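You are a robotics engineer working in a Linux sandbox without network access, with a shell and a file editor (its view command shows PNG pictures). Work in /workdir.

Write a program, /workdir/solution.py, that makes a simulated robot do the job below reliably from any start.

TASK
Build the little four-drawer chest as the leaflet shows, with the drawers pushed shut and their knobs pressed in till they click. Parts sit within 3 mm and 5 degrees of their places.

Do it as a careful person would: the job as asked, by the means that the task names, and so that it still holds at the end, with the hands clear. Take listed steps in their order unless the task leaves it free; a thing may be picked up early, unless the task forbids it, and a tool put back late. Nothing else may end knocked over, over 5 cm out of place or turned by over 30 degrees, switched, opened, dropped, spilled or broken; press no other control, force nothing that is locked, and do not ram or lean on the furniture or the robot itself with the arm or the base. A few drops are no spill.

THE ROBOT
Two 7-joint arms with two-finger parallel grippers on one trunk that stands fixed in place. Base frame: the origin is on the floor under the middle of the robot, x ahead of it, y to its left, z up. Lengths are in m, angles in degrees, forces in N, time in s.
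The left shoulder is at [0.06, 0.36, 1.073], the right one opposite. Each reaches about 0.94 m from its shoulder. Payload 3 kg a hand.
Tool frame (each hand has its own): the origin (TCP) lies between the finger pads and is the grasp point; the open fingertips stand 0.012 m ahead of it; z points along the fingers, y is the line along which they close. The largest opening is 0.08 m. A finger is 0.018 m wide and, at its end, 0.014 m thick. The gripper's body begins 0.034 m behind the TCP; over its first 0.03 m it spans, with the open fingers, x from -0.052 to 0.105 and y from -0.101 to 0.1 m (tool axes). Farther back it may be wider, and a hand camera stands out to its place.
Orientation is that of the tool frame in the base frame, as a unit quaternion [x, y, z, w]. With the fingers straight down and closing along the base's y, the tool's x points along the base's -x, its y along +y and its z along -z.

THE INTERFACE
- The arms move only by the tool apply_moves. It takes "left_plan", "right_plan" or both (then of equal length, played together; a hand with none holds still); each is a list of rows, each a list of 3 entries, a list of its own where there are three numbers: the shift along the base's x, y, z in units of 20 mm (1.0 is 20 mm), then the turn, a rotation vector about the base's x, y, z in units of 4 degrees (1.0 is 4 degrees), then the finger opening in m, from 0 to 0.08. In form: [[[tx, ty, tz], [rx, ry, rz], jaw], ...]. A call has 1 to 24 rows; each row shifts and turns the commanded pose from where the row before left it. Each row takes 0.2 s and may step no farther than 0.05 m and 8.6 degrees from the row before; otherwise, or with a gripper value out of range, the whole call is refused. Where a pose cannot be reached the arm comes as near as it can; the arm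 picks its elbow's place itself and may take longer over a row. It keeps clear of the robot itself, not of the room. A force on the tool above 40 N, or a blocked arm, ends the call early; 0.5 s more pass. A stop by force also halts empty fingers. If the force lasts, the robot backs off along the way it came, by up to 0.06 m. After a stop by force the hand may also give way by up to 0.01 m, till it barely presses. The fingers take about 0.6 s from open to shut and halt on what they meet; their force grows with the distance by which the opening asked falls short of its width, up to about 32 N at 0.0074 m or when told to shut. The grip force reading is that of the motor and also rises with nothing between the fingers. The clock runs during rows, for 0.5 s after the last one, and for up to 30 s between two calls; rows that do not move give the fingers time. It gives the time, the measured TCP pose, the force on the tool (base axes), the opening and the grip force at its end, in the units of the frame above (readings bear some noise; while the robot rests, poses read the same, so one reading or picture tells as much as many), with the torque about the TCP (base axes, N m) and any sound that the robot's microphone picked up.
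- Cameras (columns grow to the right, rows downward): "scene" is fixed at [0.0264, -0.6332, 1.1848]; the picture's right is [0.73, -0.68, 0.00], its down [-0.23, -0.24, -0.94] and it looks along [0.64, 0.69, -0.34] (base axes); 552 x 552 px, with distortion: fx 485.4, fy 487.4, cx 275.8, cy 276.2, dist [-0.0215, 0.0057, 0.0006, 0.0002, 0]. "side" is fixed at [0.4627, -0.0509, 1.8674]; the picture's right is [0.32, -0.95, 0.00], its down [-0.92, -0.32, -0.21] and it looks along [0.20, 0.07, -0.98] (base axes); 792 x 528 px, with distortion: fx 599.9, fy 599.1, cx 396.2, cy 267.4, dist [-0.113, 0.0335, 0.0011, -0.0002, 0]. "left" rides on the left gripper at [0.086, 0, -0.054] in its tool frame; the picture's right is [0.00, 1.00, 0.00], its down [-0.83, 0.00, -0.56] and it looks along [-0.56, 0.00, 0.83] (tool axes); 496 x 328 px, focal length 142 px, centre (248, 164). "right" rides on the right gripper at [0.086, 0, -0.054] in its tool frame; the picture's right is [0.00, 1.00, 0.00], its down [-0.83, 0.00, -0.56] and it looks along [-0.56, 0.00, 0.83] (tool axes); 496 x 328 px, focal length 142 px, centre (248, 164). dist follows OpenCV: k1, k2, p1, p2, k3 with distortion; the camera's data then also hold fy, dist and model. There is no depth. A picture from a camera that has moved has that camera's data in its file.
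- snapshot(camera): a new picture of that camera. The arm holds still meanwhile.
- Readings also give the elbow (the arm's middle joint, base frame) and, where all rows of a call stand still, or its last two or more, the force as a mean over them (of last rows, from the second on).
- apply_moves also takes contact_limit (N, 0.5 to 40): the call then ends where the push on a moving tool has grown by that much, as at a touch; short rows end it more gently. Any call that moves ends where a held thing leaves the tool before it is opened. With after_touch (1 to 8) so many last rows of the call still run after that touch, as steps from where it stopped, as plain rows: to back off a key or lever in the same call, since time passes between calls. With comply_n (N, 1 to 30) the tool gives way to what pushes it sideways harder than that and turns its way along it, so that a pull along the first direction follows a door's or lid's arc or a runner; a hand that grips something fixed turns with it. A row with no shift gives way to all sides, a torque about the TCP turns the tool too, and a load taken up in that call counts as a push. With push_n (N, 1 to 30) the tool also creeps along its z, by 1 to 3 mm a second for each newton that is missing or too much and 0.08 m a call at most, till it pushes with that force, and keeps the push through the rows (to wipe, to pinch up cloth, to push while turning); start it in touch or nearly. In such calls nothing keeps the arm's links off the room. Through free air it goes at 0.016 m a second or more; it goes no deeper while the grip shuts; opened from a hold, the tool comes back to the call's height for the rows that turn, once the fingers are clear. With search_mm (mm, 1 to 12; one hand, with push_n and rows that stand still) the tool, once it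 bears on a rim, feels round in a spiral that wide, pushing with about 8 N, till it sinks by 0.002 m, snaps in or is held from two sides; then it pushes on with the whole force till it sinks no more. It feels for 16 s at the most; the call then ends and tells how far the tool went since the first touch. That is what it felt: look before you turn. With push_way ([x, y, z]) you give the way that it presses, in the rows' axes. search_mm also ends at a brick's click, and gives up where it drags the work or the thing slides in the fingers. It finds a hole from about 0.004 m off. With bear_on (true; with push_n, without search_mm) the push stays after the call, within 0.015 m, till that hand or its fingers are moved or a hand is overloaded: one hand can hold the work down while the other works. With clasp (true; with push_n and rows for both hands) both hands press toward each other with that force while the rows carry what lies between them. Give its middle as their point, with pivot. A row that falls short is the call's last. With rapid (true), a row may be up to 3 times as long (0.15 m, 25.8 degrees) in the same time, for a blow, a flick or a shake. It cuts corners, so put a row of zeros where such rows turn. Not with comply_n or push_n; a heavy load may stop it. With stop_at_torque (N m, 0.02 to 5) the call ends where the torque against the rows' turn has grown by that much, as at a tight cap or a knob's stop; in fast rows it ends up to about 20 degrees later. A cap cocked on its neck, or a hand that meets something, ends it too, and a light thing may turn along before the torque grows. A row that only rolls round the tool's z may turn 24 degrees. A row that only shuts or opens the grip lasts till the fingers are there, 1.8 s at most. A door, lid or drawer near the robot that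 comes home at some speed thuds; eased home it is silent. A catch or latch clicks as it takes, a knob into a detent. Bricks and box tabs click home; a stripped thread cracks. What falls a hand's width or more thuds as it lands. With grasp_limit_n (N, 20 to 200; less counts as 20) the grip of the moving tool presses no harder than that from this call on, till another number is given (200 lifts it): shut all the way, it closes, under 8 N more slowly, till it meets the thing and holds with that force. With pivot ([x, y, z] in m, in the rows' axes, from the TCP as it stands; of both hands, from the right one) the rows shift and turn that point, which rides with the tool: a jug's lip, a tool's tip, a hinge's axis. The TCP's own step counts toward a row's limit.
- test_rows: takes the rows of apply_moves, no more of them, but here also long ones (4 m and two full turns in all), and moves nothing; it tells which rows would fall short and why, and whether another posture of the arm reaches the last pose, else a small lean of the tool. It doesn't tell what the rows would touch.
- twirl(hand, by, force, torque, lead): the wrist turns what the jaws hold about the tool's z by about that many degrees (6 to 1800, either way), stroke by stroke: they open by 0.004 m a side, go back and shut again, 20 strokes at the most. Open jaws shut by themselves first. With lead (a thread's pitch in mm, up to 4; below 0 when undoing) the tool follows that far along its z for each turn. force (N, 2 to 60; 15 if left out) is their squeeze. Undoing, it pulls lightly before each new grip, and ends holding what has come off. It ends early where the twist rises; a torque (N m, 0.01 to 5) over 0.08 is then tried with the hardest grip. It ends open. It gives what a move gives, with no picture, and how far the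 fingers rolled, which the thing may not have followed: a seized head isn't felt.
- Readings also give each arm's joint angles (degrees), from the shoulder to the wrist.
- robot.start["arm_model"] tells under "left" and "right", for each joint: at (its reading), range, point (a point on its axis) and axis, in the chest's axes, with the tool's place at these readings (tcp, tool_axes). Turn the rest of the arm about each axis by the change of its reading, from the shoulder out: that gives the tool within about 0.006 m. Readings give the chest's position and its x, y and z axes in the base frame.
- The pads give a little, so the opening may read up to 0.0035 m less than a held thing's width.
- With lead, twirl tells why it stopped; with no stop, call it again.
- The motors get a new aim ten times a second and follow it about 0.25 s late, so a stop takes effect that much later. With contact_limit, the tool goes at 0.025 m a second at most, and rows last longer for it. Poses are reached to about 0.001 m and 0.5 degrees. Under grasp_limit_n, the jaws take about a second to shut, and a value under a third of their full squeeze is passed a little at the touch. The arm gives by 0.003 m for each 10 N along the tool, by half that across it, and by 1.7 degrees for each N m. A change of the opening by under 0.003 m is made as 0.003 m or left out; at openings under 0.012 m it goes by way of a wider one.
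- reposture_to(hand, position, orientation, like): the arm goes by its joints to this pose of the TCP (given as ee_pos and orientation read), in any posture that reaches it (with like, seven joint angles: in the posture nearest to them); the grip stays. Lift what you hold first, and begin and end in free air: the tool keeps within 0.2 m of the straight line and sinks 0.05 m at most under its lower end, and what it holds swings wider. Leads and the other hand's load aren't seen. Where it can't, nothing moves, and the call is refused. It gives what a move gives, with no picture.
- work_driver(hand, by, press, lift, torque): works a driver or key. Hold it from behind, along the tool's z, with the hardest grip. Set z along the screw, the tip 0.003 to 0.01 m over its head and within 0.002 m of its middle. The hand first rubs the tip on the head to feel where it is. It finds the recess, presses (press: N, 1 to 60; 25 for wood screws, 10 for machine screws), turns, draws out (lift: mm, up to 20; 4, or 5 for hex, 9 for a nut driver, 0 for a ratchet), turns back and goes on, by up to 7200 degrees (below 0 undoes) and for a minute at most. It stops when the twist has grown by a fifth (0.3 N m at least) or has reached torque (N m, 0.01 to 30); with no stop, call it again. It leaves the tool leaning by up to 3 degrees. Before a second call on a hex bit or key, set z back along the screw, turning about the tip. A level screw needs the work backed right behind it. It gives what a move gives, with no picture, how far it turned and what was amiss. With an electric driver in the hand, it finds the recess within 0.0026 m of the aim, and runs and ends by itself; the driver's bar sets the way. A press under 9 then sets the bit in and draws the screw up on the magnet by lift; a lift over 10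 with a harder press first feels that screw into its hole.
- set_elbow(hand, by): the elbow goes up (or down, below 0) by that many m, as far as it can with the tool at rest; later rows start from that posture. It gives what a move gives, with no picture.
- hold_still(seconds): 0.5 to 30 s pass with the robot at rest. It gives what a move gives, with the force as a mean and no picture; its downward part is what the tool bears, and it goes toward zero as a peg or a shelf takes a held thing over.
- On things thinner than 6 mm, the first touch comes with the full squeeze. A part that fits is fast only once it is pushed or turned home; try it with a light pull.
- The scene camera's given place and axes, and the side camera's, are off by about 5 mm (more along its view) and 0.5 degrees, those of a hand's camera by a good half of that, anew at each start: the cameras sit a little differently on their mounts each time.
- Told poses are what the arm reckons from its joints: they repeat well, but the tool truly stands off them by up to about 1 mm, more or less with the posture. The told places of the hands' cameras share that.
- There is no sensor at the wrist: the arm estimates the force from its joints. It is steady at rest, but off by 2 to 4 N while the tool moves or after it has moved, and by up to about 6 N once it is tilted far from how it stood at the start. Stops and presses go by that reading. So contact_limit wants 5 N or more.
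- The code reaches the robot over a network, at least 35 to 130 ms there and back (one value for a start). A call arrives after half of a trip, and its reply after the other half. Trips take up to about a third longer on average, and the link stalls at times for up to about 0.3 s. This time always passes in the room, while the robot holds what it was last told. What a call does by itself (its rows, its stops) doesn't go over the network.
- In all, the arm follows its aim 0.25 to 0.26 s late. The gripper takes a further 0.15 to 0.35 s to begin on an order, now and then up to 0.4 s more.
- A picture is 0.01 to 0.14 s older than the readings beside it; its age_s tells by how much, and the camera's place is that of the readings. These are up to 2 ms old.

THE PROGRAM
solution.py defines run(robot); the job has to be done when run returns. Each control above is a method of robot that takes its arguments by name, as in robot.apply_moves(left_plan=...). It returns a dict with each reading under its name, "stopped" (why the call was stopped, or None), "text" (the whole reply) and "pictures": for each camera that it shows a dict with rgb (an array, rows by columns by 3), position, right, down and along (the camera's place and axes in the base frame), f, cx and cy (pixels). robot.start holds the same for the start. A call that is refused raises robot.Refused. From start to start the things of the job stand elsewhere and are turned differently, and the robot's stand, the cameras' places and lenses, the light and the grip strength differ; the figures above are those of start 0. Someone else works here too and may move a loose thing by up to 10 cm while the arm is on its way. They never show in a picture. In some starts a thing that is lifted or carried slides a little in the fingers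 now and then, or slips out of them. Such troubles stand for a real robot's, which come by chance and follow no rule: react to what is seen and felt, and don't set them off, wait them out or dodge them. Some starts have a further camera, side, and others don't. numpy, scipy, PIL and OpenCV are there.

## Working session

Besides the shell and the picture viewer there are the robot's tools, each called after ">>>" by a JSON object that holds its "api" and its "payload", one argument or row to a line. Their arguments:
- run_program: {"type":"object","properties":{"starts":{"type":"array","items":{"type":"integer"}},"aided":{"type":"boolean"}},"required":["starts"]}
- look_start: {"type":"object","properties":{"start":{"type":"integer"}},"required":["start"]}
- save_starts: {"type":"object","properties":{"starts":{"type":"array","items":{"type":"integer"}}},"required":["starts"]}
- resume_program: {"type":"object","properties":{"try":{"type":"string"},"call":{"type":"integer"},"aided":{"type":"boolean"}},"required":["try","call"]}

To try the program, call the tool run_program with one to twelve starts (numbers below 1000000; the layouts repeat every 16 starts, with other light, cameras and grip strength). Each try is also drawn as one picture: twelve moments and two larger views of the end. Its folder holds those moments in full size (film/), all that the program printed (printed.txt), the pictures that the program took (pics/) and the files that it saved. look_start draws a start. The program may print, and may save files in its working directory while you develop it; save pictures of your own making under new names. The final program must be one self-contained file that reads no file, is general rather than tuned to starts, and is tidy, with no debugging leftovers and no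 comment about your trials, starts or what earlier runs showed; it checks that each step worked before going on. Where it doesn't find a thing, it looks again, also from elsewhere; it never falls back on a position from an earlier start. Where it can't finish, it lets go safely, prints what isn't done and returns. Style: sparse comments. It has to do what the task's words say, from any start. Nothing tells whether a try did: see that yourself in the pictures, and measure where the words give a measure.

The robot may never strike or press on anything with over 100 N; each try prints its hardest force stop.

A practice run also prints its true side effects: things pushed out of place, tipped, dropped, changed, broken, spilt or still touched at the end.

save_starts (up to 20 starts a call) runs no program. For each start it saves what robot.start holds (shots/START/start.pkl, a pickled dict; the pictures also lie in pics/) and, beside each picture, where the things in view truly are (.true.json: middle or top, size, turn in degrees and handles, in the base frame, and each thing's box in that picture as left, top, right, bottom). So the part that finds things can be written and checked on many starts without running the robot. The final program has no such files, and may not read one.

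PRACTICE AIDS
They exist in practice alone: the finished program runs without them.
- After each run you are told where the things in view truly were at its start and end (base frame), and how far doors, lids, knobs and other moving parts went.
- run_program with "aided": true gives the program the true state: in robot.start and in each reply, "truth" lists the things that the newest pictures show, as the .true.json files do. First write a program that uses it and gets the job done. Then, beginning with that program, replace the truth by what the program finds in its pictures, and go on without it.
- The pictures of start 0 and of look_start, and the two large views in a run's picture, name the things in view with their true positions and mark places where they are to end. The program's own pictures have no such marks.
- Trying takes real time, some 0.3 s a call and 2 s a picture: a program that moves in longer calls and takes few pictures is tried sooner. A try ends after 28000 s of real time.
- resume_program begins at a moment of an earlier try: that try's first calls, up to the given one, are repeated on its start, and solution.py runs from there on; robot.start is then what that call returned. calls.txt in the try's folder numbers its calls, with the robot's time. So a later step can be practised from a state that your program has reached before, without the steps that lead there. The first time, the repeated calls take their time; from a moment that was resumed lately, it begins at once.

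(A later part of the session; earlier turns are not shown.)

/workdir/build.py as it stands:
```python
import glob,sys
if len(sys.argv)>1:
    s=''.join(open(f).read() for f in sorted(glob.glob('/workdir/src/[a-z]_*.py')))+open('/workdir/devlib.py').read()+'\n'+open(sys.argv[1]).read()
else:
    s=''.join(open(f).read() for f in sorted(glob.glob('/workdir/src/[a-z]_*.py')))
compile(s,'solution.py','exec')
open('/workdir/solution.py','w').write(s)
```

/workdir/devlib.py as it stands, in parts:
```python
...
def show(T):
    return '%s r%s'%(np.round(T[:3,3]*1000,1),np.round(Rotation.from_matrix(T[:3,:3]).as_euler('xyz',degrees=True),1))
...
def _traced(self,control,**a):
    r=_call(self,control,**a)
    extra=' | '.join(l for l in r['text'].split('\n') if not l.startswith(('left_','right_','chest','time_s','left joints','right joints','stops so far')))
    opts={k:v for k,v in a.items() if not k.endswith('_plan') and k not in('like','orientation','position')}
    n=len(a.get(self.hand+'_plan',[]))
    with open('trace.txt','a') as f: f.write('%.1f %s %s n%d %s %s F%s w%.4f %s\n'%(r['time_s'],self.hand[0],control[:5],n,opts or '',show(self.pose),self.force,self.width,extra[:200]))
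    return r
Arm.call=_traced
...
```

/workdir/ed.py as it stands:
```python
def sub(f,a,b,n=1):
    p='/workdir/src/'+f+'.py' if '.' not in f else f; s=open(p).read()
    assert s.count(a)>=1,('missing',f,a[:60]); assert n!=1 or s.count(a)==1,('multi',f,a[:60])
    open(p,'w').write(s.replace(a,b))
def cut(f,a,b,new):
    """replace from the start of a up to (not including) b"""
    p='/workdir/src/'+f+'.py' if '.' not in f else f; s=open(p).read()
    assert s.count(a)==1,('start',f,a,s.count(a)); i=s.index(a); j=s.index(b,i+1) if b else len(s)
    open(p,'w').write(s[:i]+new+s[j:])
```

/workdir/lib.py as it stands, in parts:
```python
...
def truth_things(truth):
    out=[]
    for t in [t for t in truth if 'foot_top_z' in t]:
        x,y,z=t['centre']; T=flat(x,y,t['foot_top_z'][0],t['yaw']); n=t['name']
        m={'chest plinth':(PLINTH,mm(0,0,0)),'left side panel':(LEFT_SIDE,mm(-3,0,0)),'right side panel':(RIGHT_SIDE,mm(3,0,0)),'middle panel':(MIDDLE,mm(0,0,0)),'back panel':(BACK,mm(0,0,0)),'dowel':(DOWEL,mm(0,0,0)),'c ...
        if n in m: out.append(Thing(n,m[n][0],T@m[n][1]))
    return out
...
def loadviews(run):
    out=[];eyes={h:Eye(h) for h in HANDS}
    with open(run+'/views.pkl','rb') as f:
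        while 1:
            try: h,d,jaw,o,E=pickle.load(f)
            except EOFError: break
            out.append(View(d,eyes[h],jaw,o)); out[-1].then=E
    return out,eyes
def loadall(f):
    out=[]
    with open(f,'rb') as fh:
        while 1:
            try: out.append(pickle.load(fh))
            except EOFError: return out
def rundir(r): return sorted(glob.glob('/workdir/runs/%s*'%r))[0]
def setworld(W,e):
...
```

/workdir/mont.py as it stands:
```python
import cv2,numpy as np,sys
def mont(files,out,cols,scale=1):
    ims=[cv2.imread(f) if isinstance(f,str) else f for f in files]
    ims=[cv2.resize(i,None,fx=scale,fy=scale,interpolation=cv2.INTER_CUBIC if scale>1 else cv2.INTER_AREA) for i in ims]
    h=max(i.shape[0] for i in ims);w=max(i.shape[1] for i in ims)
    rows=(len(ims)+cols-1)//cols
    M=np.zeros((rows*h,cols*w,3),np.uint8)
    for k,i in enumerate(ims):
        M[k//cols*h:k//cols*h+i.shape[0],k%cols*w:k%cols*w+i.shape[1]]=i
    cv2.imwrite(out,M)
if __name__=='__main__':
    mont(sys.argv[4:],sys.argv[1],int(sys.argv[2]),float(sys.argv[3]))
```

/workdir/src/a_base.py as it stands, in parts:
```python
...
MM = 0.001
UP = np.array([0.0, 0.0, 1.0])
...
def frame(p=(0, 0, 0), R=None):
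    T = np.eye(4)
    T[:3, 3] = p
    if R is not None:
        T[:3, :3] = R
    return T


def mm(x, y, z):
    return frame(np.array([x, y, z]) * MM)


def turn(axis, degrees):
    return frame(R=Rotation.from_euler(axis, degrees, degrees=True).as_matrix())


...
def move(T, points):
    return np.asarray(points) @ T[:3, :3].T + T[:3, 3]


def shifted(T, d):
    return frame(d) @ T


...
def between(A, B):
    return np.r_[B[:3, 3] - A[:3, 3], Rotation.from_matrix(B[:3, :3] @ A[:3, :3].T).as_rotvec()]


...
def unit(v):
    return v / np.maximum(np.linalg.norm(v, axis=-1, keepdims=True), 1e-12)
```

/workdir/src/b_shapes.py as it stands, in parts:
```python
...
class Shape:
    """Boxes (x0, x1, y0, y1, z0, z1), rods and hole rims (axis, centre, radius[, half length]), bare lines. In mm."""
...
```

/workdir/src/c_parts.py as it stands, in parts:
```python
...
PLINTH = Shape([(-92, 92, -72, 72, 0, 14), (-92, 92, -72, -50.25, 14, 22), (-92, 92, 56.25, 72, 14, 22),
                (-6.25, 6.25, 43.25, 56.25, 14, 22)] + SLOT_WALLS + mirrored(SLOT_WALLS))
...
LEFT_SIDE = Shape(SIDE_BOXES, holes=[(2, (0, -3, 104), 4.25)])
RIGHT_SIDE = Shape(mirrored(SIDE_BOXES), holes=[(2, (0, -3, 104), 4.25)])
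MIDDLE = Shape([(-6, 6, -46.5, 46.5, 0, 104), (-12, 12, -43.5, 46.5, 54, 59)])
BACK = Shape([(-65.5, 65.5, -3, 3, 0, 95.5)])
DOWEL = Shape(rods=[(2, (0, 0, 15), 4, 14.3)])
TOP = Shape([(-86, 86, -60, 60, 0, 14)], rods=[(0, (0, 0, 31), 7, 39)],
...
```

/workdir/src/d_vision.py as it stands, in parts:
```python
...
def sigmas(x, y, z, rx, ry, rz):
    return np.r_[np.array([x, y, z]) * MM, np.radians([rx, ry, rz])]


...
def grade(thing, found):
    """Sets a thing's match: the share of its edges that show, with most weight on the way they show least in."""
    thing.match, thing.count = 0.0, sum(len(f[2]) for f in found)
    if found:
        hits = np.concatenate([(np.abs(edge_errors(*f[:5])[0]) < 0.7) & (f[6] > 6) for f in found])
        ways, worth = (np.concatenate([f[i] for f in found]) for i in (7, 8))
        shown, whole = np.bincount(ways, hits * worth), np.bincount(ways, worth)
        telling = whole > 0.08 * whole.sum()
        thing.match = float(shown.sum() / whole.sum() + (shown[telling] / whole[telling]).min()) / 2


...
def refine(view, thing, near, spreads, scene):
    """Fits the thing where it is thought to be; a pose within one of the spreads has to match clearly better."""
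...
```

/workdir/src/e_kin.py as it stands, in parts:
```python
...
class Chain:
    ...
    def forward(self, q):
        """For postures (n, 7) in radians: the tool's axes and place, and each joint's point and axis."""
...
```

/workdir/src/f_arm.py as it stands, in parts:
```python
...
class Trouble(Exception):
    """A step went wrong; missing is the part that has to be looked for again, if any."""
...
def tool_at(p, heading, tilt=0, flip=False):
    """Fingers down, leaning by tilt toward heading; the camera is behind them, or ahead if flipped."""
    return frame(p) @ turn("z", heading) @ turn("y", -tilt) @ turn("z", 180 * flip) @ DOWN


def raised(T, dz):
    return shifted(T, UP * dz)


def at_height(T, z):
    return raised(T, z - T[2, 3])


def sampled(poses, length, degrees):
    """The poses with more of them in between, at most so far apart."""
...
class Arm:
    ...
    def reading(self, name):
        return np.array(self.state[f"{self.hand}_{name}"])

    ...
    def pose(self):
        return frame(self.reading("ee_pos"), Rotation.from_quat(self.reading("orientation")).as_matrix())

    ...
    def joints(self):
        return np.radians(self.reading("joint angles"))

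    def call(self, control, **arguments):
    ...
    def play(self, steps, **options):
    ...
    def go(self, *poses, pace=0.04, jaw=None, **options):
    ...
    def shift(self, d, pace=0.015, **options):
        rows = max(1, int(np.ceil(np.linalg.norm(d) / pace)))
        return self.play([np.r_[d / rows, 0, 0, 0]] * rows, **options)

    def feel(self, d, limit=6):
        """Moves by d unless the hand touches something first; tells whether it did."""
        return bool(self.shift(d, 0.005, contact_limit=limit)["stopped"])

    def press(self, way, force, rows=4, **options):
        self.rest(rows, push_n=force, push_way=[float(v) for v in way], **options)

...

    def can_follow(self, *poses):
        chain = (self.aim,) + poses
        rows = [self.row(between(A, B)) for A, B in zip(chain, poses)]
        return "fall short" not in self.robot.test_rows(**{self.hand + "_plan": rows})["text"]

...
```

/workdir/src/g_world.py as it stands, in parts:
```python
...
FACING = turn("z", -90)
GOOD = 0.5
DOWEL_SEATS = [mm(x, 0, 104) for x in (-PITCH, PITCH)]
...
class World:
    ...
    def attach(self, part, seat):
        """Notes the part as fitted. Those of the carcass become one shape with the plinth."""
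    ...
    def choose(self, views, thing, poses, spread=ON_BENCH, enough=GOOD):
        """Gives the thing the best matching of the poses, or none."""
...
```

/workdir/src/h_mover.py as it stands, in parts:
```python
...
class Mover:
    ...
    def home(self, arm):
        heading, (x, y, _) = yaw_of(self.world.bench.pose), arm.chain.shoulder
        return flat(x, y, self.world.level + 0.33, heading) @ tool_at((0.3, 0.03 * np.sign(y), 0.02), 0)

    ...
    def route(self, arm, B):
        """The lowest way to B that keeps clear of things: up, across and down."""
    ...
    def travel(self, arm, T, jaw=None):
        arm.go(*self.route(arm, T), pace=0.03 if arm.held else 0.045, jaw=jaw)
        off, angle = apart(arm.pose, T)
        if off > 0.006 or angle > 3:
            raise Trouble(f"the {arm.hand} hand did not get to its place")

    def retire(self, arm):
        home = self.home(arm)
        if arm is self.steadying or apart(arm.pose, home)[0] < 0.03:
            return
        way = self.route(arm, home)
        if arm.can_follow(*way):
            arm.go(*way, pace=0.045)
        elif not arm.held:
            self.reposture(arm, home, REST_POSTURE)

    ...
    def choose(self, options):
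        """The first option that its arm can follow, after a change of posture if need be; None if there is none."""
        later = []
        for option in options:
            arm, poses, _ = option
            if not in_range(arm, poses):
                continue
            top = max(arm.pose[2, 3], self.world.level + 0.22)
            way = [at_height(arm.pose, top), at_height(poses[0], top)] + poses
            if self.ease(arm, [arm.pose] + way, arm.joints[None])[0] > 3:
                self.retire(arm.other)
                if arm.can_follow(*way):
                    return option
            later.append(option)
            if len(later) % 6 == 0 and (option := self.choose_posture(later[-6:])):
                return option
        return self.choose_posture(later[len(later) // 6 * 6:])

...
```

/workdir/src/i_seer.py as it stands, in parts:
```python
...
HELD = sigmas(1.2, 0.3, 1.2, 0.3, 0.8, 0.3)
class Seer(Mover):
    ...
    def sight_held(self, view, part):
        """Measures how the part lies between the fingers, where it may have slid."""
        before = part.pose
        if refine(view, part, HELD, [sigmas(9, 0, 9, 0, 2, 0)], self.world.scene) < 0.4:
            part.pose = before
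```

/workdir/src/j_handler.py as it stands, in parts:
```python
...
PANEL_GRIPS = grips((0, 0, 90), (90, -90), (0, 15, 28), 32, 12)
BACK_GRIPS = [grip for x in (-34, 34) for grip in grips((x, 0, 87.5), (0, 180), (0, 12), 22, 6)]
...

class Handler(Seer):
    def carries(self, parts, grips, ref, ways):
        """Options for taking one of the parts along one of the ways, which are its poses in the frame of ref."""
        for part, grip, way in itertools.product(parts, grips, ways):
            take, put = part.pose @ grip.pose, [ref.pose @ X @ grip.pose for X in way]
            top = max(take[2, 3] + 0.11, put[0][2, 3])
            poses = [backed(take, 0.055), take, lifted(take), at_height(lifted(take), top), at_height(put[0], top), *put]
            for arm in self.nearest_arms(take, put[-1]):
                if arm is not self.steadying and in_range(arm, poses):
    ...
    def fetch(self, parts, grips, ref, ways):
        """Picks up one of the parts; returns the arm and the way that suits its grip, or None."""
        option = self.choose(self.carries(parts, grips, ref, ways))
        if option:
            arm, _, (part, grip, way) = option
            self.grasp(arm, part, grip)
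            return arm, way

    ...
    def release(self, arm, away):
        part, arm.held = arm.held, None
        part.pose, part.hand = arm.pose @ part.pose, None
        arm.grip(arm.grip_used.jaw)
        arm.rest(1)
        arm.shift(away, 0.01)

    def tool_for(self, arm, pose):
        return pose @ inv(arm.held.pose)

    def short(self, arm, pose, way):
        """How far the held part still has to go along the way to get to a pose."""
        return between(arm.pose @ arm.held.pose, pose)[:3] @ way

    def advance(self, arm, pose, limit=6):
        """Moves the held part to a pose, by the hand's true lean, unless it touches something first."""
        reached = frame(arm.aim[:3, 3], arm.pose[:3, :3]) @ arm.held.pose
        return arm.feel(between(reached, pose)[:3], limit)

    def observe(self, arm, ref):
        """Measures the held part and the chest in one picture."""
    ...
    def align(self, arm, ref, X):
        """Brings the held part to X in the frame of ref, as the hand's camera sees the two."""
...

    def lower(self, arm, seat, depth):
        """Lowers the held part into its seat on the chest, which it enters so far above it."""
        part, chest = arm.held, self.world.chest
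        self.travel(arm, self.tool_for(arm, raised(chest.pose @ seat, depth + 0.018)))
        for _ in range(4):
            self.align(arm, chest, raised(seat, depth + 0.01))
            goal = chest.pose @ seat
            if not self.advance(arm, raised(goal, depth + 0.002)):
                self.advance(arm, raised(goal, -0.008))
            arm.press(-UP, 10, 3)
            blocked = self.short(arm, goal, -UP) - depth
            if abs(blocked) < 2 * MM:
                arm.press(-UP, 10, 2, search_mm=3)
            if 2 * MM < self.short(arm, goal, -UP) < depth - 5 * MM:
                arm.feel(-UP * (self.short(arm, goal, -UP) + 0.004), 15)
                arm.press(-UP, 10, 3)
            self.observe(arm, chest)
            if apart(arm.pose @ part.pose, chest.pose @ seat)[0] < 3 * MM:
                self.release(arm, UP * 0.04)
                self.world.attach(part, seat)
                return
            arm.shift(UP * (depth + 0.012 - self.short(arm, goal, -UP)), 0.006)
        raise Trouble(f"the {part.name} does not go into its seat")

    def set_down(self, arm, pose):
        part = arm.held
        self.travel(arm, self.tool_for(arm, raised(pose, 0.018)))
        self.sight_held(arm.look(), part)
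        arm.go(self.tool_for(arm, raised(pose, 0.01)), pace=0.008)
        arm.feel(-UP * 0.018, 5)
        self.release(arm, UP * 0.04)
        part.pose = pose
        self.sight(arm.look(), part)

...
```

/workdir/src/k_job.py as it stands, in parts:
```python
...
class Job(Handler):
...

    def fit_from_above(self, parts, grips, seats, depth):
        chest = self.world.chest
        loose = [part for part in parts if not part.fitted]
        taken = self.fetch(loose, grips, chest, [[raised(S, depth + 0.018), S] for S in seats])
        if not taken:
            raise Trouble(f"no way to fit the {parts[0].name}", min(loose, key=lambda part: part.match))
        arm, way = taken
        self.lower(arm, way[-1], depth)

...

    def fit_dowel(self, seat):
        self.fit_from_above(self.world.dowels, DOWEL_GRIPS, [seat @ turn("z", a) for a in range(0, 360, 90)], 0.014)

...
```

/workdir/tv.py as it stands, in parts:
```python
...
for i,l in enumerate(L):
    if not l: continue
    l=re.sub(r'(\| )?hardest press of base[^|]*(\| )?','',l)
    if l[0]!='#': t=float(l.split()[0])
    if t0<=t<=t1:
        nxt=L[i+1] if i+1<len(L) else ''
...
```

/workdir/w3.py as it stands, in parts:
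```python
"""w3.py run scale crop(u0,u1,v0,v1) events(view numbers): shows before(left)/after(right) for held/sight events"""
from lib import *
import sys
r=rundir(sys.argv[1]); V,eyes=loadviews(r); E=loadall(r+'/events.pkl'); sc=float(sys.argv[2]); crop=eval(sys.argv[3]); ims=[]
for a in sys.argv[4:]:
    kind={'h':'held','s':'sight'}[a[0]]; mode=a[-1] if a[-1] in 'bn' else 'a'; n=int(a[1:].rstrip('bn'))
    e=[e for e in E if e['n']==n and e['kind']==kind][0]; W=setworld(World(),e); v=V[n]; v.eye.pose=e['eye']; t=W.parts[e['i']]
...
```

View /tmp/a.png

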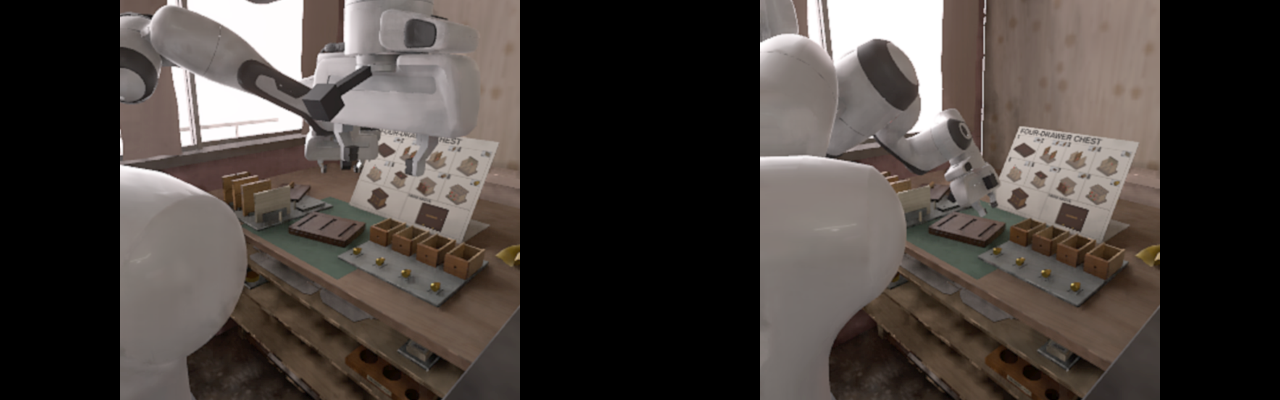

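```bash
cd /workdir; python3 - <<'E'
from ed import *
sub('d_vision',"float(shown.sum() / whole.sum() + (shown[telling] / whole[telling]).min()) / 2","float(2 * shown.sum() / whole.sum() + (shown[telling] / whole[telling]).min()) / 3")
sub('g_world',"GOOD = 0.5","GOOD = 0.45")
sub('c_parts',"DOWEL = Shape(rods=[(2, (0, 0, 15), 4, 14.3)])","DOWEL = Shape(rods=[(2, (0, 0, 15), 4, 13.9), (2, (0, 0, 15), 2.9, 15)])")
sub('f_arm','''    def can_follow(self''','''    def raise_elbow(self):
        """Brings the elbow back up if it has drifted to one side."""
        shoulder, elbow, wrist = self.chain.forward(self.joints[None])[2][0, [1, 3, 5]]
        if abs((elbow - shoulder) @ unit(np.cross(UP, wrist - shoulder))) > 0.09:
            self.call("set_elbow", hand=self.hand, by=0.25)

    def can_follow(self''')
sub('h_mover',"tool_at((0.3, 0.03 * np.sign(y), 0.02), 0)","tool_at((0.35, 0, 0.02), 0)")
sub('h_mover',"        way = self.route(arm, home)\n","        arm.raise_elbow()\n        way = self.route(arm, home)\n")
sub('h_mover',"        later = []\n","        later = []\n        for arm in set(self.arms) - {self.steadying}:\n            arm.raise_elbow()\n")
sub('devlib.py',"F%s w%.4f %s\\n'%(r['time_s'],self.hand[0],control[:5],n,opts or '',show(self.pose),self.force,self.width,extra[:200]))","F%s w%.4f %s @e%s q%s\\n'%(r['time_s'],self.hand[0],control[:5],n,opts or '',show(self.pose),self.force,self.width,extra[:200],np.round(self.reading('elbow')*100).astype(int).tolist(),np.round(np.degrees(self.joints)).astype(int).tolist()))")
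sub('tv.py',"    if not l: continue\n","    if not l: continue\n    l,_,q=l.partition(' @')\n    if sys.argv[-1]=='q': l=re.sub(r' F\\[.*','',l)+' '+q.replace(', ',' ')\n")
sub('i_seer','''        before = part.pose
        if refine(view, part, HELD, [sigmas(9, 0, 9, 0, 2, 0)], self.world.scene) < 0.4:''','''        before, near, wide = part.pose, HELD, sigmas(9, 0, 9, 0, 2, 0)
        if part.shape is DOWEL:  # too small to tell how far off it is; a touch tells that
            near, wide = sigmas(1.2, 0.3, 0.4, 0.2, 0.2, 0), sigmas(0, 0, 9, 0, 0, 0)
        if refine(view, part, near, [wide], self.world.scene) < 0.4:''')
cut('j_handler',"    def lower(self","    def set_down(self",'''    def straight_in(self, arm, goal, depth):
        if not self.advance(arm, raised(goal, depth + 0.002)):
            self.advance(arm, raised(goal, -0.008))
        arm.press(-UP, 10, 3)
        early = self.short(arm, goal, -UP) - depth
        if abs(early) < 2 * MM:
            arm.press(-UP, 10, 2, search_mm=3)
        elif early > -5 * MM or depth < 0.02 and self.short(arm, goal, -UP) > 3 * MM:
            return early

    def corner_first(self, arm, goal, corner):
        """Dips a corner of the leaning panel into its slot, slides it to the slot's end and side, and rights it."""
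        side, end = np.sign(corner[:2])
        stages = [(-2, -2.5, 5, 1.5), (-2, 1, 5, 1.5), (-2, 2, 5, 0), (1.5, 2, 5, 0), (2.5, 2, 0, 0)]
        poses = [goal @ mm(side * x, end * y, 7) @ leaning(corner, roll, pitch) for x, y, roll, pitch in stages]
        arm.go(self.tool_for(arm, raised(poses[0], 0.008)), pace=0.008)
        self.advance(arm, raised(poses[0], -0.005), 5)
        tools = sampled([self.tool_for(arm, T) for T in poses], 0.002, 1)
        arm.play([between(A, B) for A, B in zip(tools, tools[1:])], push_n=6, push_way=[0, 0, -1])

    def lower(self, arm, seat, depth, corner=None):
        """Lowers the held part into its seat on the chest, which it enters so far above it."""
        part, chest = arm.held, self.world.chest
        self.travel(arm, self.tool_for(arm, raised(chest.pose @ seat, depth + 0.018)))
        for _ in range(4):
            self.align(arm, chest, raised(seat, depth + 0.01))
            goal = chest.pose @ seat
            if corner is not None:
                self.corner_first(arm, goal, corner)
            elif early := self.straight_in(arm, goal, depth):
                self.feel_held(arm, early)
            if 2 * MM < self.short(arm, goal, -UP) < depth - 5 * MM:
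                arm.feel(-UP * (self.short(arm, goal, -UP) + 0.004), 15)
            arm.press(-UP, 12, 3)
            self.observe(arm, chest)
            if misfit(part.shape, arm.pose @ part.pose, chest.pose @ seat) < 1:
                self.release(arm, UP * 0.04)
                self.world.attach(part, seat)
                return
            arm.shift(UP * (depth + 0.012 - self.short(arm, goal, -UP)), 0.006)
        raise Trouble(f"the {part.name} does not go into its seat")

    def feel_held(self, arm, early):
        """The held part touched so much too early: moves it along the camera's line of sight to agree."""
        ray = arm.held.pose[:3, 3] - arm.eye.pose[:3, 3]
        if abs(early) < 0.009:
            arm.held.pose = shifted(arm.held.pose, -ray * early / (arm.pose[2, :3] @ ray))

''')
sub('j_handler',"class Handler(Seer):",'''def leaning(corner, roll, pitch):
    """A panel's lean that makes one corner of its foot the lowest point."""
    return frame(corner) @ turn("y", np.sign(corner[0]) * roll) @ turn("x", -np.sign(corner[1]) * pitch) @ frame(-corner)


def misfit(shape, T, seat):
    """How far the lower part of a shape is from its seat, as a share of what is allowed."""
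    points = shape.points[shape.points[:, 2] < 0.02]
    return np.abs((move(T, points) - move(seat, points)) / (0.003, 0.003, 0.0025)).max()


class Handler(Seer):''')
cut('k_job',"    def fit_from_above(self","    def fit_dowel(self",'''    def fit_from_above(self, parts, grips, seats, depth, corner=None):
        loose, lean = [part for part in parts if not part.fitted], np.eye(4) if corner is None else leaning(corner, 5, 0)
        ways = [[raised(S, depth + 0.018), raised(S @ lean, 0.004), S] for S in seats]
        taken = self.fetch(loose, grips, self.world.chest, ways)
        if not taken:
            raise Trouble(f"no way to fit the {parts[0].name}", min(loose, key=lambda part: part.match))
        arm, way = taken
        self.lower(arm, way[-1], depth, corner)

    def fit_panel(self, panel):
        if panel.shape is BACK:
            self.fit_from_above([panel], BACK_GRIPS, [panel.seat, panel.seat @ turn("z", 180)], 0.096)
        else:
            corner = {LEFT_SIDE: (-6, -53, 0), RIGHT_SIDE: (6, 53, 0), MIDDLE: (-6, -46.5, 0)}[panel.shape]
            self.fit_from_above([panel], PANEL_GRIPS, [panel.seat], 0.008, np.array(corner) * MM)

''')
sub('j_handler',"        elif early > -5 * MM or depth < 0.02 and self.short(arm, goal, -UP) > 3 * MM:\n            return early","        elif early > -7 * MM:\n            return early")
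E
python3 build.py x0.py
```

```text
(no output)
```

>>> {"api": "run_program", "payload": {
  "starts": [0],
  "aided": true
}}

```text
start 0: the program ran to its end; ended at 627 s after 413 calls; force stops 0; side effects: none; picture: runs/025_start0/film.png
truly, at the start (base frame, m): chest plinth middle [0.708, 0.043, 0.751], turned 106.0 degrees; left side panel middle [0.637, 0.421, 0.801], turned -92.0 degrees; right side panel middle [0.632, 0.297, 0.801], turned -92.0 degrees; middle panel middle [0.632, 0.359, 0.801], turned -92.0 degrees; back panel middle [0.641, 0.218, 0.797], turned -2.0 degrees; dowel middle [0.738, 0.23, 0.764], turned -51.0 degrees; dowel middle [0.643, 0.185, 0.764], turned 33.0 degrees; chest top middle [0.83, 0.371, 0.768], turned 32.0 degrees; small drawer middle [0.782, -0.121, 0.771], turned -90.0 degrees; small drawer middle [0.782, -0.194, 0.771], turned -90.0 degrees; small drawer middle [0.782, -0.267, 0.771], turned -90.0 degrees; small drawer middle [0.782, -0.34, 0.771], turned -90.0 degrees; drawer knob middle [0.656, -0.12, 0.758], turned -90.0 degrees; drawer knob middle [0.656, -0.193, 0.758], turned -90.0 degrees; drawer knob middle [0.656, -0.266, 0.758], turned -90.0 degrees; drawer knob middle [0.656, -0.339, 0.758], turned -90.0 degrees
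truly, at the end (base frame, m): chest plinth middle [0.687, 0.063, 0.751], turned -90.0 degrees; left side panel middle [0.689, 0.128, 0.806], turned -90.0 degrees; right side panel middle [0.69, -0.001, 0.806], turned -90.0 degrees; middle panel middle [0.683, 0.063, 0.806], turned -90.0 degrees; back panel middle [0.734, 0.064, 0.81], turned -90.0 degrees; dowel middle [0.686, 0.13, 0.859], turned -146.0 degrees; dowel middle [0.687, -0.004, 0.859], turned -56.0 degrees; chest top middle [0.687, 0.064, 0.877], turned 90.0 degrees; small drawer middle [0.684, 0.029, 0.835], turned -90.0 degrees; small drawer middle [0.684, 0.097, 0.784], turned -90.0 degrees; small drawer middle [0.684, 0.03, 0.784], turned -90.0 degrees; small drawer middle [0.684, 0.097, 0.835], turned -90.0 degrees; drawer knob middle [0.656, -0.121, 0.758], turned -90.0 degrees; drawer knob middle [0.656, -0.194, 0.758], turned -90.0 degrees; drawer knob middle [0.656, -0.267, 0.758], turned -90.0 degrees; drawer knob middle [0.656, -0.34, 0.758], turned -90.0 degrees
trouble: the fingertips missed the plinth's slot
g_p132 pan170 pan199 pan230 pan259 dow288 dow342 top369 dra422 dra463 dra505 trouble: the drawer is not where it was
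dra596 trouble: the fingers missed the knob
Not finished: the left hand did not get to its place - not fitted: knob, knob, knob, knob
```

```bash
cd /workdir; grep -n "TROUBLE" runs/025*/trace.txt | cut -c1-70; python3 tv.py 025 84 112 | cut -c1-110; echo; python3 tv.py 025 140 172 | tail -9| cut -c1-110; echo;  python3 tv.py 025 290 342 | cut -c1-110 | grep -v plinth
```

```text
27:# TROUBLE the fingertips missed the plinth's slot
332:# TROUBLE the drawer is not where it was
383:# TROUBLE the fingers missed the knob
389:# TROUBLE the left hand did not get to its place
#S v15 plinth m0.50 [708.6 41.9 738.6] r[-73.5] T[-0.6 1.1 1.4]
#S v16 plinth m0.71 [708.8 42.1 739] r[-73.6] T[-0.8 0.9 1]
87.5 l n1 [704.9 41.9 778.9] r[-179.8 30 106.4] F[1.5 1.1 -0.3] w550 
88.6 l n3 {cl: 6} [705 42.2 776.9] r[-179.8 30 106.4] F[1.4 0.9 -0.4] w550 TOUCH3
# TROUBLE the fingertips missed the plinths slot
94.8 l n12 [708.9 42 898.9] r[-179.9 10 179.8] F[1.7 -2.4 -1.5] w800 
96.3 l set_e n0 {hand: left, by: 0.25} [709.2 42.4 898.8] r[-179.9 10.1 179.8] F[2.1 -0.4 -1.5] w800 left hand
#S v20 plinth m0.74 [708.6 42 738.6] r[106.2] T[-0.6 1 1.4]
#S v21 plinth m0.80 [708.5 41.9 738.8] r[106.4] T[-0.5 1.1 1.2]
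110.4 l n1 [711.4 44.2 778.7] r[179.8 29.6 106.2] F[1.5 -1.3 -1] w550 
111.8 l n3 {cl: 6} [712.1 44.6 772.2] r[179.9 29.5 106.3] F[0.4 -0.6 -2.3] w550 TOUCH3

#S v26 plinth m0.92 [682.1 64.1 738.8] r[-89.7] T[-0.1 0.9 1.2]
159.2 l n1 [685.2 136.9 858.5] r[-175.1 1.4 -179.5] F[1.9 0.3 -3.1] w122 
160.4 l n3 {cl: 5} [685.9 136.8 850.8] r[-175.1 1.2 -179.5] F[2.9 1 -0.5] w122 TOUCH3
163.2 l n11 {p: 6} [683.3 132.8 846.6] r[-179.9 -0.1 -179.7] F[0.2 -1.1 -1.4] w122 
164.3 l n3 {p: 12} [683.6 132.4 842.8] r[-180 0 -179.7] F[-4.8 0.2 11.3] w122 
#H v27 left m0.84 off [0.1 -0.3 0.4] r[0.1 0.1 -0] T[-0.6 0.9 0.8]
#S v27 plinth m0.76 [680.6 64.7 738.5] r[-89.8] T[-0.6 0.3 1.5]
# # fit_panel
#S v28 right m0.95 [632.6 293.2 747.8] r[-92.5] T[-0.7 0.8 1.2]

#S v48 dowel m0.95 [643 184.4 747.9] r[0.8] T[-0 0.6 1.1]
#S v49 dowel m0.88 [642.8 184.2 748] r[0.8] T[0.2 0.8 1]
294.4 l n5 {cl: 6} [642.7 184.3 781.2] r[179.8 20 90.7] F[-0.1 -0.8 -1] w240 
#H v50 dowel m0.66 off [-0.1 -0.7 -0] r[0] T[0.4 1.1 1.2]
#H v51 dowel m0.66 off [-0.1 -0.7 0] r[0] T[1.2 0.7 1.3]
307.3 l n2 {cl: 6} [683.8 -2.2 891.7] r[-179.7 19.9 0.6] F[1.8 -2.4 -2.1] w070 
308.4 l n5 {cl: 6} [684.1 -2.5 890] r[-179.7 19.9 0.6] F[3.1 -0.6 -1.3] w070 TOUCH2
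309.5 l n3 {p: 10} [684.2 -3.5 889.9] r[-179.9 19.8 0.6] F[0.3 0.3 11.3] w070 
326.2 l n2 {p: 10, S: 3} [685.2 -4.1 888.3] r[-179.8 19.6 1.4] F[2.3 -0.9 5.7] w070 went[0.001, -0.0006, -0.00
327.4 l n3 {p: 12} [685 -4.2 888.3] r[-179.8 19.9 0.5] F[2.3 -0.1 11.4] w070 
#H v52 dowel m0.67 off [-0.1 2.3 5.2] r[0] T[-2.2 0.6 -2.5]
#H v53 dowel m0.98 off [-0.1 2.9 4] r[0] T[-2.8 0.2 -1.2]
#H v54 dowel m0.51 off [-0.1 3 4] r[0] T[-2.2 0.6 -0.7]
332.4 l n2 {cl: 6} [680.4 -2.6 888.1] r[179.9 20.2 0.3] F[1.2 -2.1 -0.5] w070 
333.9 l n5 {cl: 6} [681.5 -2.8 874.4] r[179.9 20.2 0.3] F[3.6 -0.5 0] w070 TOUCH5
335.0 l n3 {p: 10} [681.6 -3.2 874.4] r[179.8 20.1 0.3] F[0.6 0.2 10.5] w070 
335.9 l n2 {cl: 15} [682.5 -3.4 873.8] r[179.7 19.8 0.4] F[1.3 0.6 20] w070 
337.1 l n3 {p: 12} [682.5 -2.9 874.1] r[179.7 19.8 0.4] F[3.9 -0.3 10.8] w070 
#H v55 dowel m1.00 off [-0.1 2.5 4.3] r[0] T[-2.6 0.4 -1.1]
# # fit_top
```

```bash
cd /workdir; python3 tv.py 025 505 640 | cut -c1-125
```

```text
#S v76 plinth m0.52 [686.6 63.6 738.5] r[-89.7] T[-1.6 0.4 1.5]
# # fit_drawer
507.5 r set_e n0 {hand: right, by: 0.25} [571.6 96.9 837.7] r[179.8 -47.1 -0] F[-0.7 0.4 -0.3] w000 right hand out of reach, 
512.1 l n12 [644.7 66 1059] r[-179.9 0.1 -29.9] F[2.8 -0.5 -0.7] w000 
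516.9 l repos n0 {hand: left} [409.5 358.7 1088.5] r[179.8 0.1 179.8] F[1.2 -1.3 -0.4] w000 
# TROUBLE the drawer is not where it was
#S v77 drawer m0.33 [781.5 -120.6 747.8] r[-89.9] T[-4.5 -52.4 1.4]
#S v81 plinth m0.86 [685.4 64 738.7] r[-89.8] T[-0.4 0 1.3]
551.3 l n6 [728.9 63.5 890.6] r[-179.7 -0.1 0.2] F[1.1 -0.1 0.7] w000 
552.6 l n3 {cl: 6} [729 63 884.2] r[-179.7 -0 0.2] F[2.4 0.1 0.4] w000 TOUCH3
553.9 l n4 {p: 26, bear_on: True} [730.1 62.7 884.2] r[180 -0.3 0.2] F[-2.9 2.3 25.2] w000 
554.9 r set_e n0 {hand: right, by: 0.25} [409.2 -360.2 1088.8] r[179.9 0.1 179.7] F[-0.3 -1.9 0.8] w797 right hand out of rea
556.9 r n3 [409.1 -360.5 1058.7] r[179.9 0.1 179.7] F[-0.8 -0.8 1.4] w797 
559.8 r repos n0 {hand: right} [643.4 -268.5 1058.9] r[179.9 -47 1.2] F[1 -1.3 -1.2] w797 
#S v82 drawer m0.74 [776.9 -172.8 747.8] r[-88.5] T[0.1 -0.2 1.5]
#S v83 drawer m0.73 [776.6 -172.9 747.5] r[-88.4] T[0.4 -0.1 1.8]
567.5 r n8 {cl: 6} [733.2 -174.7 788.3] r[179.9 -47 1.7] F[-0.7 -0.2 -0.9] w589 
#H v84 drawer m0.79 off [-0.3 0.2 0.6] r[-0.1 -0.2 -0] T[-0.5 0.2 1.3]
#S v84 plinth m0.65 [686.7 63.6 738.8] r[-89.5] T[-0.7 0.4 1.2]
#H v85 drawer m0.73 off [-0.4 0.2 0.6] r[-0.2 -0.2 -0] T[-0.2 -0.2 1.4]
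#S v85 plinth m0.66 [687.2 63.3 738.8] r[-89.8] T[-1.2 0.7 1.2]
582.6 r n3 {cl: 6} [544.1 28.6 853.2] r[-179.5 -47.1 0] F[-1.3 -0.1 -1.1] w538 
585.6 r n12 {cl: 6} [600.6 28.6 853.1] r[-179.6 -47 -0] F[-0.9 -0.3 -1.4] w538 
591.1 r n1 [567.3 29.4 838.1] r[-179.4 -47.2 -0.1] F[-1 -1.3 -0.6] w000 
594.3 r n12 {cl: 7} [623.4 29.2 838.1] r[179.9 -46.9 0.3] F[-2.1 -0.6 -1.7] w000 TOUCH12
#S v86 plinth m0.59 [687.5 63.3 738.8] r[-89.8] T[-0.5 -0.3 1.2]
# # fit_knob
598.0 r n16 [573.4 29.4 893.9] r[179.9 -46.9 0.3] F[-0.7 0.1 -1.3] w000 right hand out of reach, approached as far as the arm
600.0 r repos n0 {hand: right} [585.3 -241.7 1058.9] r[-179.8 -46.8 -0.1] F[-0.5 0.6 -1.8] w000 
#S v87 knob m0.73 [655.8 -120.6 756.8] r[-89.9] T[0.2 0.6 1.2]
#S v88 knob m0.70 [655.4 -121.4 756.8] r[-90.1] T[0.6 1.4 1.2]
607.6 r n7 {cl: 6} [644.4 -121.5 766.5] r[179.6 -47.2 0.3] F[-0.8 0.8 0.2] w301 
# TROUBLE the fingers missed the knob
614.8 r n11 [645 -121.4 1050.8] r[-179.9 -47 -0.2] F[-1.1 0.5 -0.3] w301 right hand out of reach, approached as far as the ar
615.5 r n1 [645.1 -121.3 1050.6] r[-179.9 -47 -0.2] F[-1 0.5 -0.3] w301 right hand out of reach, approached as far as the arm
618.4 r repos n0 {hand: right} [409.9 -361.2 1088.5] r[-179.9 -0.1 179.7] F[1.3 -1.3 0.7] w301 
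621.7 l n24 [727.1 -113 907.3] r[176.9 4.7 57.1] F[1.7 -0.1 0.1] w800 left hand out of reach, approached as far as the arm ca
# TROUBLE the left hand did not get to its place
622.8 l n12 [726.2 -112.1 931.3] r[176.9 4.8 56.9] F[2.7 -1.2 1.2] w800 left hand out of reach, approached as far as the arm 
627.0 l repos n0 {hand: left} [409.8 359.2 1088.6] r[180 0.2 179.4] F[2 -1.4 -1.6] w800 
```

```bash
cd /workdir
python3 tv.py 025 369 612 q | grep -v "^#" | grep " r " | awk '{print}' | cut -c1-125 | awk 'NR%3==0 || /repos|set_e/' | head -60; python3 tv.py 025 607 611 all
```

```text
384.2 r repos n0 {hand: right} [642.6 -277.8 1059.7] r[179.8 -47 -0.2] e[14 -36 139] q[6 0 -6 133 -78 0 -102]
387.6 r n14 [678.8 -192.6 843.6] r[-179.7 -46.9 -0.4] e[30 -33 130] q[4 32 9 113 -134 16 -40]
393.5 r n1 [737.9 -194.1 788.4] r[-179.8 -47 0] e[34 -33 123] q[4 46 8 97 -134 15 -43]
404.0 r n24 [516.7 98.3 828.8] r[-179.8 -47 0] e[27 -22 128] q[26 37 25 114 -102 44 -50]
408.7 r n3 {cl: 6} [540.9 97.3 801] r[179.7 -47.3 0.9] e[28 -21 126] q[27 42 23 109 -105 43 -50]
413.8 r n1 [597.5 97.4 800.6] r[-179.7 -47.2 0.5] e[30 -21 123] q[25 46 21 100 -104 40 -55]
417.2 r n1 [565 97.8 786.2] r[179.8 -47.2 -0.2] e[30 -21 124] q[26 46 22 104 -106 43 -51]
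424.0 r n19 [570.1 97.6 902] r[179.9 -47 -0.1] e[26 -24 130] q[23 32 24 109 -92 41 -63]
426.2 r repos n0 {hand: right} [642.2 -314.8 1058.3] r[-179.9 -46.9 -0.2] e[14 -37 139] q[-22 0 17 134 -77 -4 -107]
430.1 r n1 [679.3 -267.2 843.8] r[-179.6 -46.9 -0.5] e[29 -41 130] q[-22 34 28 116 -142 19 -47]
435.6 r n1 [737.3 -267.1 789.2] r[-179.7 -46.9 0.1] e[34 -42 123] q[-19 48 26 101 -141 18 -53]
445.3 r n24 [516.6 28.8 831.1] r[-179.8 -46.9 0] e[30 -30 129] q[1 37 45 124 -114 51 -49]
449.7 r n2 {cl: 6} [540.7 28.1 802.1] r[-179.8 -46.9 0] e[32 -30 126] q[2 43 43 120 -118 51 -49]
454.6 r n1 [597.1 28.6 802.4] r[-179.7 -47 0.3] e[33 -30 124] q[2 47 40 111 -118 47 -55]
458.2 r n1 [565.4 28.6 785.7] r[179.9 -46.9 -0.1] e[33 -29 124] q[3 47 40 115 -119 50 -51]
464.7 r set_e n0 {hand: right, by: 0.25} [571.4 29.1 786.2] r[180 -46.8 0] e[29 -23 126] q[23 40 17 112 -112 37 -44]
468.5 r repos n0 {hand: right} [643 -351.9 1058.5] r[179.9 -47 -0.1] e[14 -37 139] q[-19 0 9 136 -68 -7 -119]
471.1 r n9 [678.4 -339.2 844.2] r[179.9 -46.9 -0.1] e[28 -46 129] q[-35 35 34 116 -149 16 -48]
477.0 r n1 [738.4 -338.4 788.5] r[179.9 -46.9 0.3] e[33 -46 122] q[-29 50 29 101 -148 16 -53]
486.7 r n24 [517.5 14 852.6] r[-179.8 -47.2 0.4] e[31 -34 128] q[-12 41 58 128 -116 56 -53]
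492.4 r n3 {cl: 6} [542.7 96.8 852.3] r[-179.8 -47.1 0.4] e[33 -30 124] q[-1 50 56 113 -113 61 -60]
497.2 r n1 [599.1 96.4 852.6] r[-179.8 -47 0.7] e[35 -30 122] q[-1 54 54 105 -114 58 -66]
500.8 r n1 [566.5 97.2 837.6] r[179.8 -47 -0] e[34 -29 122] q[0 53 53 109 -114 60 -61]
507.5 r set_e n0 {hand: right, by: 0.25} [571.6 96.9 837.7] r[179.8 -47.1 -0] e[28 -22 127] q[24 40 24 106 -100 42 -56]
529.2 r n3 [763.3 -121.1 898.9] r[180 10.3 119.8] e[32 -26 124] q[20 45 0 78 -13 56 88]
541.5 r n21 [409.6 -360.6 1088.6] r[179.9 0.1 179.7] e[-6 -27 136] q[-26 -40 23 150 16 68 -14]
554.9 r set_e n0 {hand: right, by: 0.25} [409.2 -360.2 1088.8] r[179.9 0.1 179.7] e[-6 -29 137] q[-20 -39 18 150 12 67 -10]
559.8 r repos n0 {hand: right} [643.4 -268.5 1058.9] r[179.9 -47 1.2] e[14 -36 139] q[-2 0 2 133 -78 0 -102]
567.5 r n8 {cl: 6} [733.2 -174.7 788.3] r[179.9 -47 1.7] e[34 -32 123] q[6 46 7 97 -133 15 -43]
573.7 r n14 [701.5 -175 830.5] r[-179.6 -46.8 1.3] e[31 -32 128] q[7 37 7 106 -132 15 -42]
582.6 r n3 {cl: 6} [544.1 28.6 853.2] r[-179.5 -47.1 0] e[25 -25 131] q[23 29 20 121 -106 36 -48]
587.5 r n1 [601 28.5 853.2] r[-179.6 -47.1 -0] e[28 -25 129] q[21 34 18 112 -104 33 -54]
591.1 r n1 [567.3 29.4 838.1] r[-179.4 -47.2 -0.1] e[27 -24 130] q[23 33 18 116 -107 36 -49]
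598.0 r n16 [573.4 29.4 893.9] r[179.9 -46.9 0.3] e[24 -26 132] q[22 26 19 118 -99 33 -57]
600.0 r repos n0 {hand: right} [585.3 -241.7 1058.9] r[-179.8 -46.8 -0.1] e[10 -36 140] q[6 -8 -1 141 -84 4 -93]
605.5 r n6 [622.1 -120.6 787.6] r[179.7 -47.3 0.1] e[30 -29 128] q[13 35 10 118 -132 27 -34]
609.7 r n2 [644.2 -121.3 766] r[179.7 -47.2 0.1] e[32 -29 126] q[12 41 10 112 -133 27 -35]
607.6 r n7 {cl: 6} [644.4 -121.5 766.5] r[179.6 -47.2 0.3] F[-0.8 0.8 0.2] w301 
608.7 r n1 [644.1 -121.3 766] r[179.7 -47.2 0.1] F[-0.6 0.7 -0.4] w221 
609.7 r n2 [644.2 -121.3 766] r[179.7 -47.2 0.1] F[-0.6 0.6 -0.4] w221 
610.8 r n1 [644.4 -121.3 766.2] r[-179.9 -46.9 -0.2] F[-0.5 0.2 -0.1] w301 
# TROUBLE the fingers missed the knob
```

```bash
cd /workdir; grep "out of reach" runs/025*/trace.txt | sed 's/.*w0\.[0-9]* //' | cut -c1-220 | sort | uniq -c | sort -rn | head -8; python3 w3.py 025 6 "(205,295,150,240)" s88n s88
```

```text
      1 right hand out of reach, approached as far as the arm can: row 9 (row 9: the arm would meet the other arm; short by 0.008 m and 0.0 degrees) @e[17, -33, 138] q[13, 6, 7, 125, -76, 15, -91]
      1 right hand out of reach, approached as far as the arm can: row 4 (row 4: the arm would meet the other arm; short by 0.019 m and 0.0 degrees) @e[24, -26, 132] q[21, 26, 19, 118, -99, 34, -57]
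      1 right hand out of reach, approached as far as the arm can: row 4 (row 4: the arm would meet the other arm; short by 0.011 m and 0.0 degrees) @e[26, -24, 130] q[23, 32, 24, 109, -92, 41, -63]
      1 right hand out of reach, approached as far as the arm can: row 3 (row 3: the arm would meet the other arm; short by 0.042 m and 0.0 degrees) @e[24, -26, 132] q[22, 26, 19, 118, -99, 33, -57]
      1 right hand out of reach, approached as far as the arm can: row 1 @e[29, -23, 126] q[23, 40, 17, 112, -112, 37, -44]
      1 right hand out of reach, approached as far as the arm can: row 1 @e[28, -22, 127] q[24, 40, 24, 106, -100, 42, -56]
      1 right hand out of reach, approached as far as the arm can: row 1 @e[-6, -29, 137] q[-20, -39, 18, 150, 12, 67, -10]
      1 right hand out of reach, approached as far as the arm can: row 1 (row 1: the arm would meet the other arm; short by 0.008 m and 0.0 degrees) @e[17, -33, 138] q[13, 6, 7, 125, -76, 15, -91]
```

View /tmp/a.png

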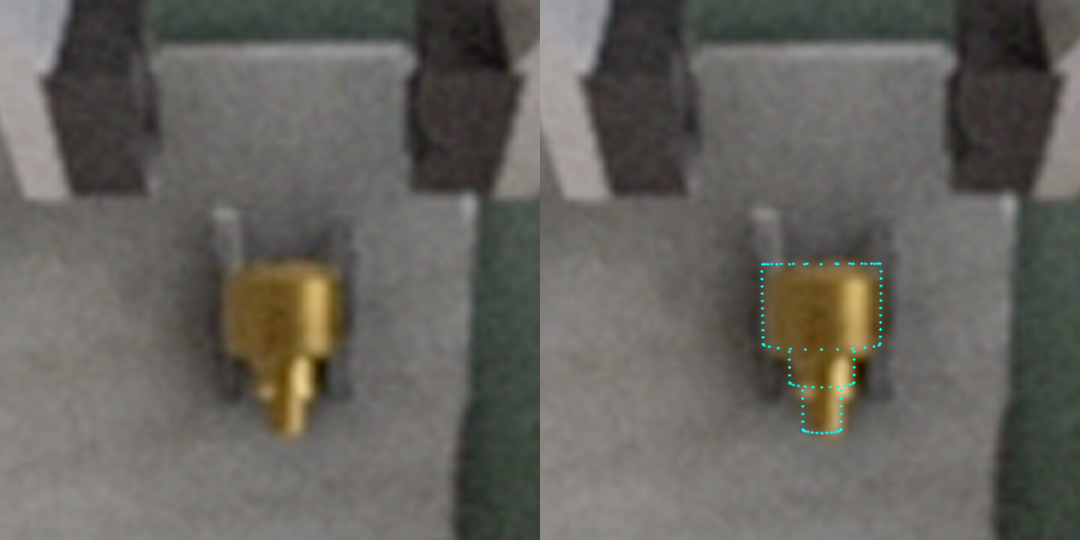

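```bash
cd /workdir; cat > w4.py <<'E'
from lib import *
import sys
for r in sys.argv[1:]:
    r=rundir(r); V,eyes=loadviews(r); E=loadall(r+'/events.pkl')[0]; n=E['n']
    for h in eyes: eyes[h].pose=[v for v in V if v.eye.hand==h][-1].then
    W=setworld(World(),E); c=W.chest; T=[t for t in truth_things(E['truth']) if t.shape is PLINTH][0].pose; T=at_height(T,c.pose[2,3])
    for vs in (V[4:15],V[n:n+1],V[n+1:n+2]):
        o=[]
        for a in (0,180): W.choose(vs,c,[T@turn('z',a)],enough=0); o.append(round(c.match,2))
        print(o,end=' ')
    print()
E
python3 w4.py 023 024 025; python3 w3.py 025 3 "(130,370,60,260)" s15n s20
```

```text
[0.75, 0.7] [0.57, 0.53] [0.57, 0.54] 
[0.69, 0.67] [0.58, 0.41] [0.51, 0.4] 
[0.72, 0.74] [0.6, 0.48] [0.48, 0.41] 
```

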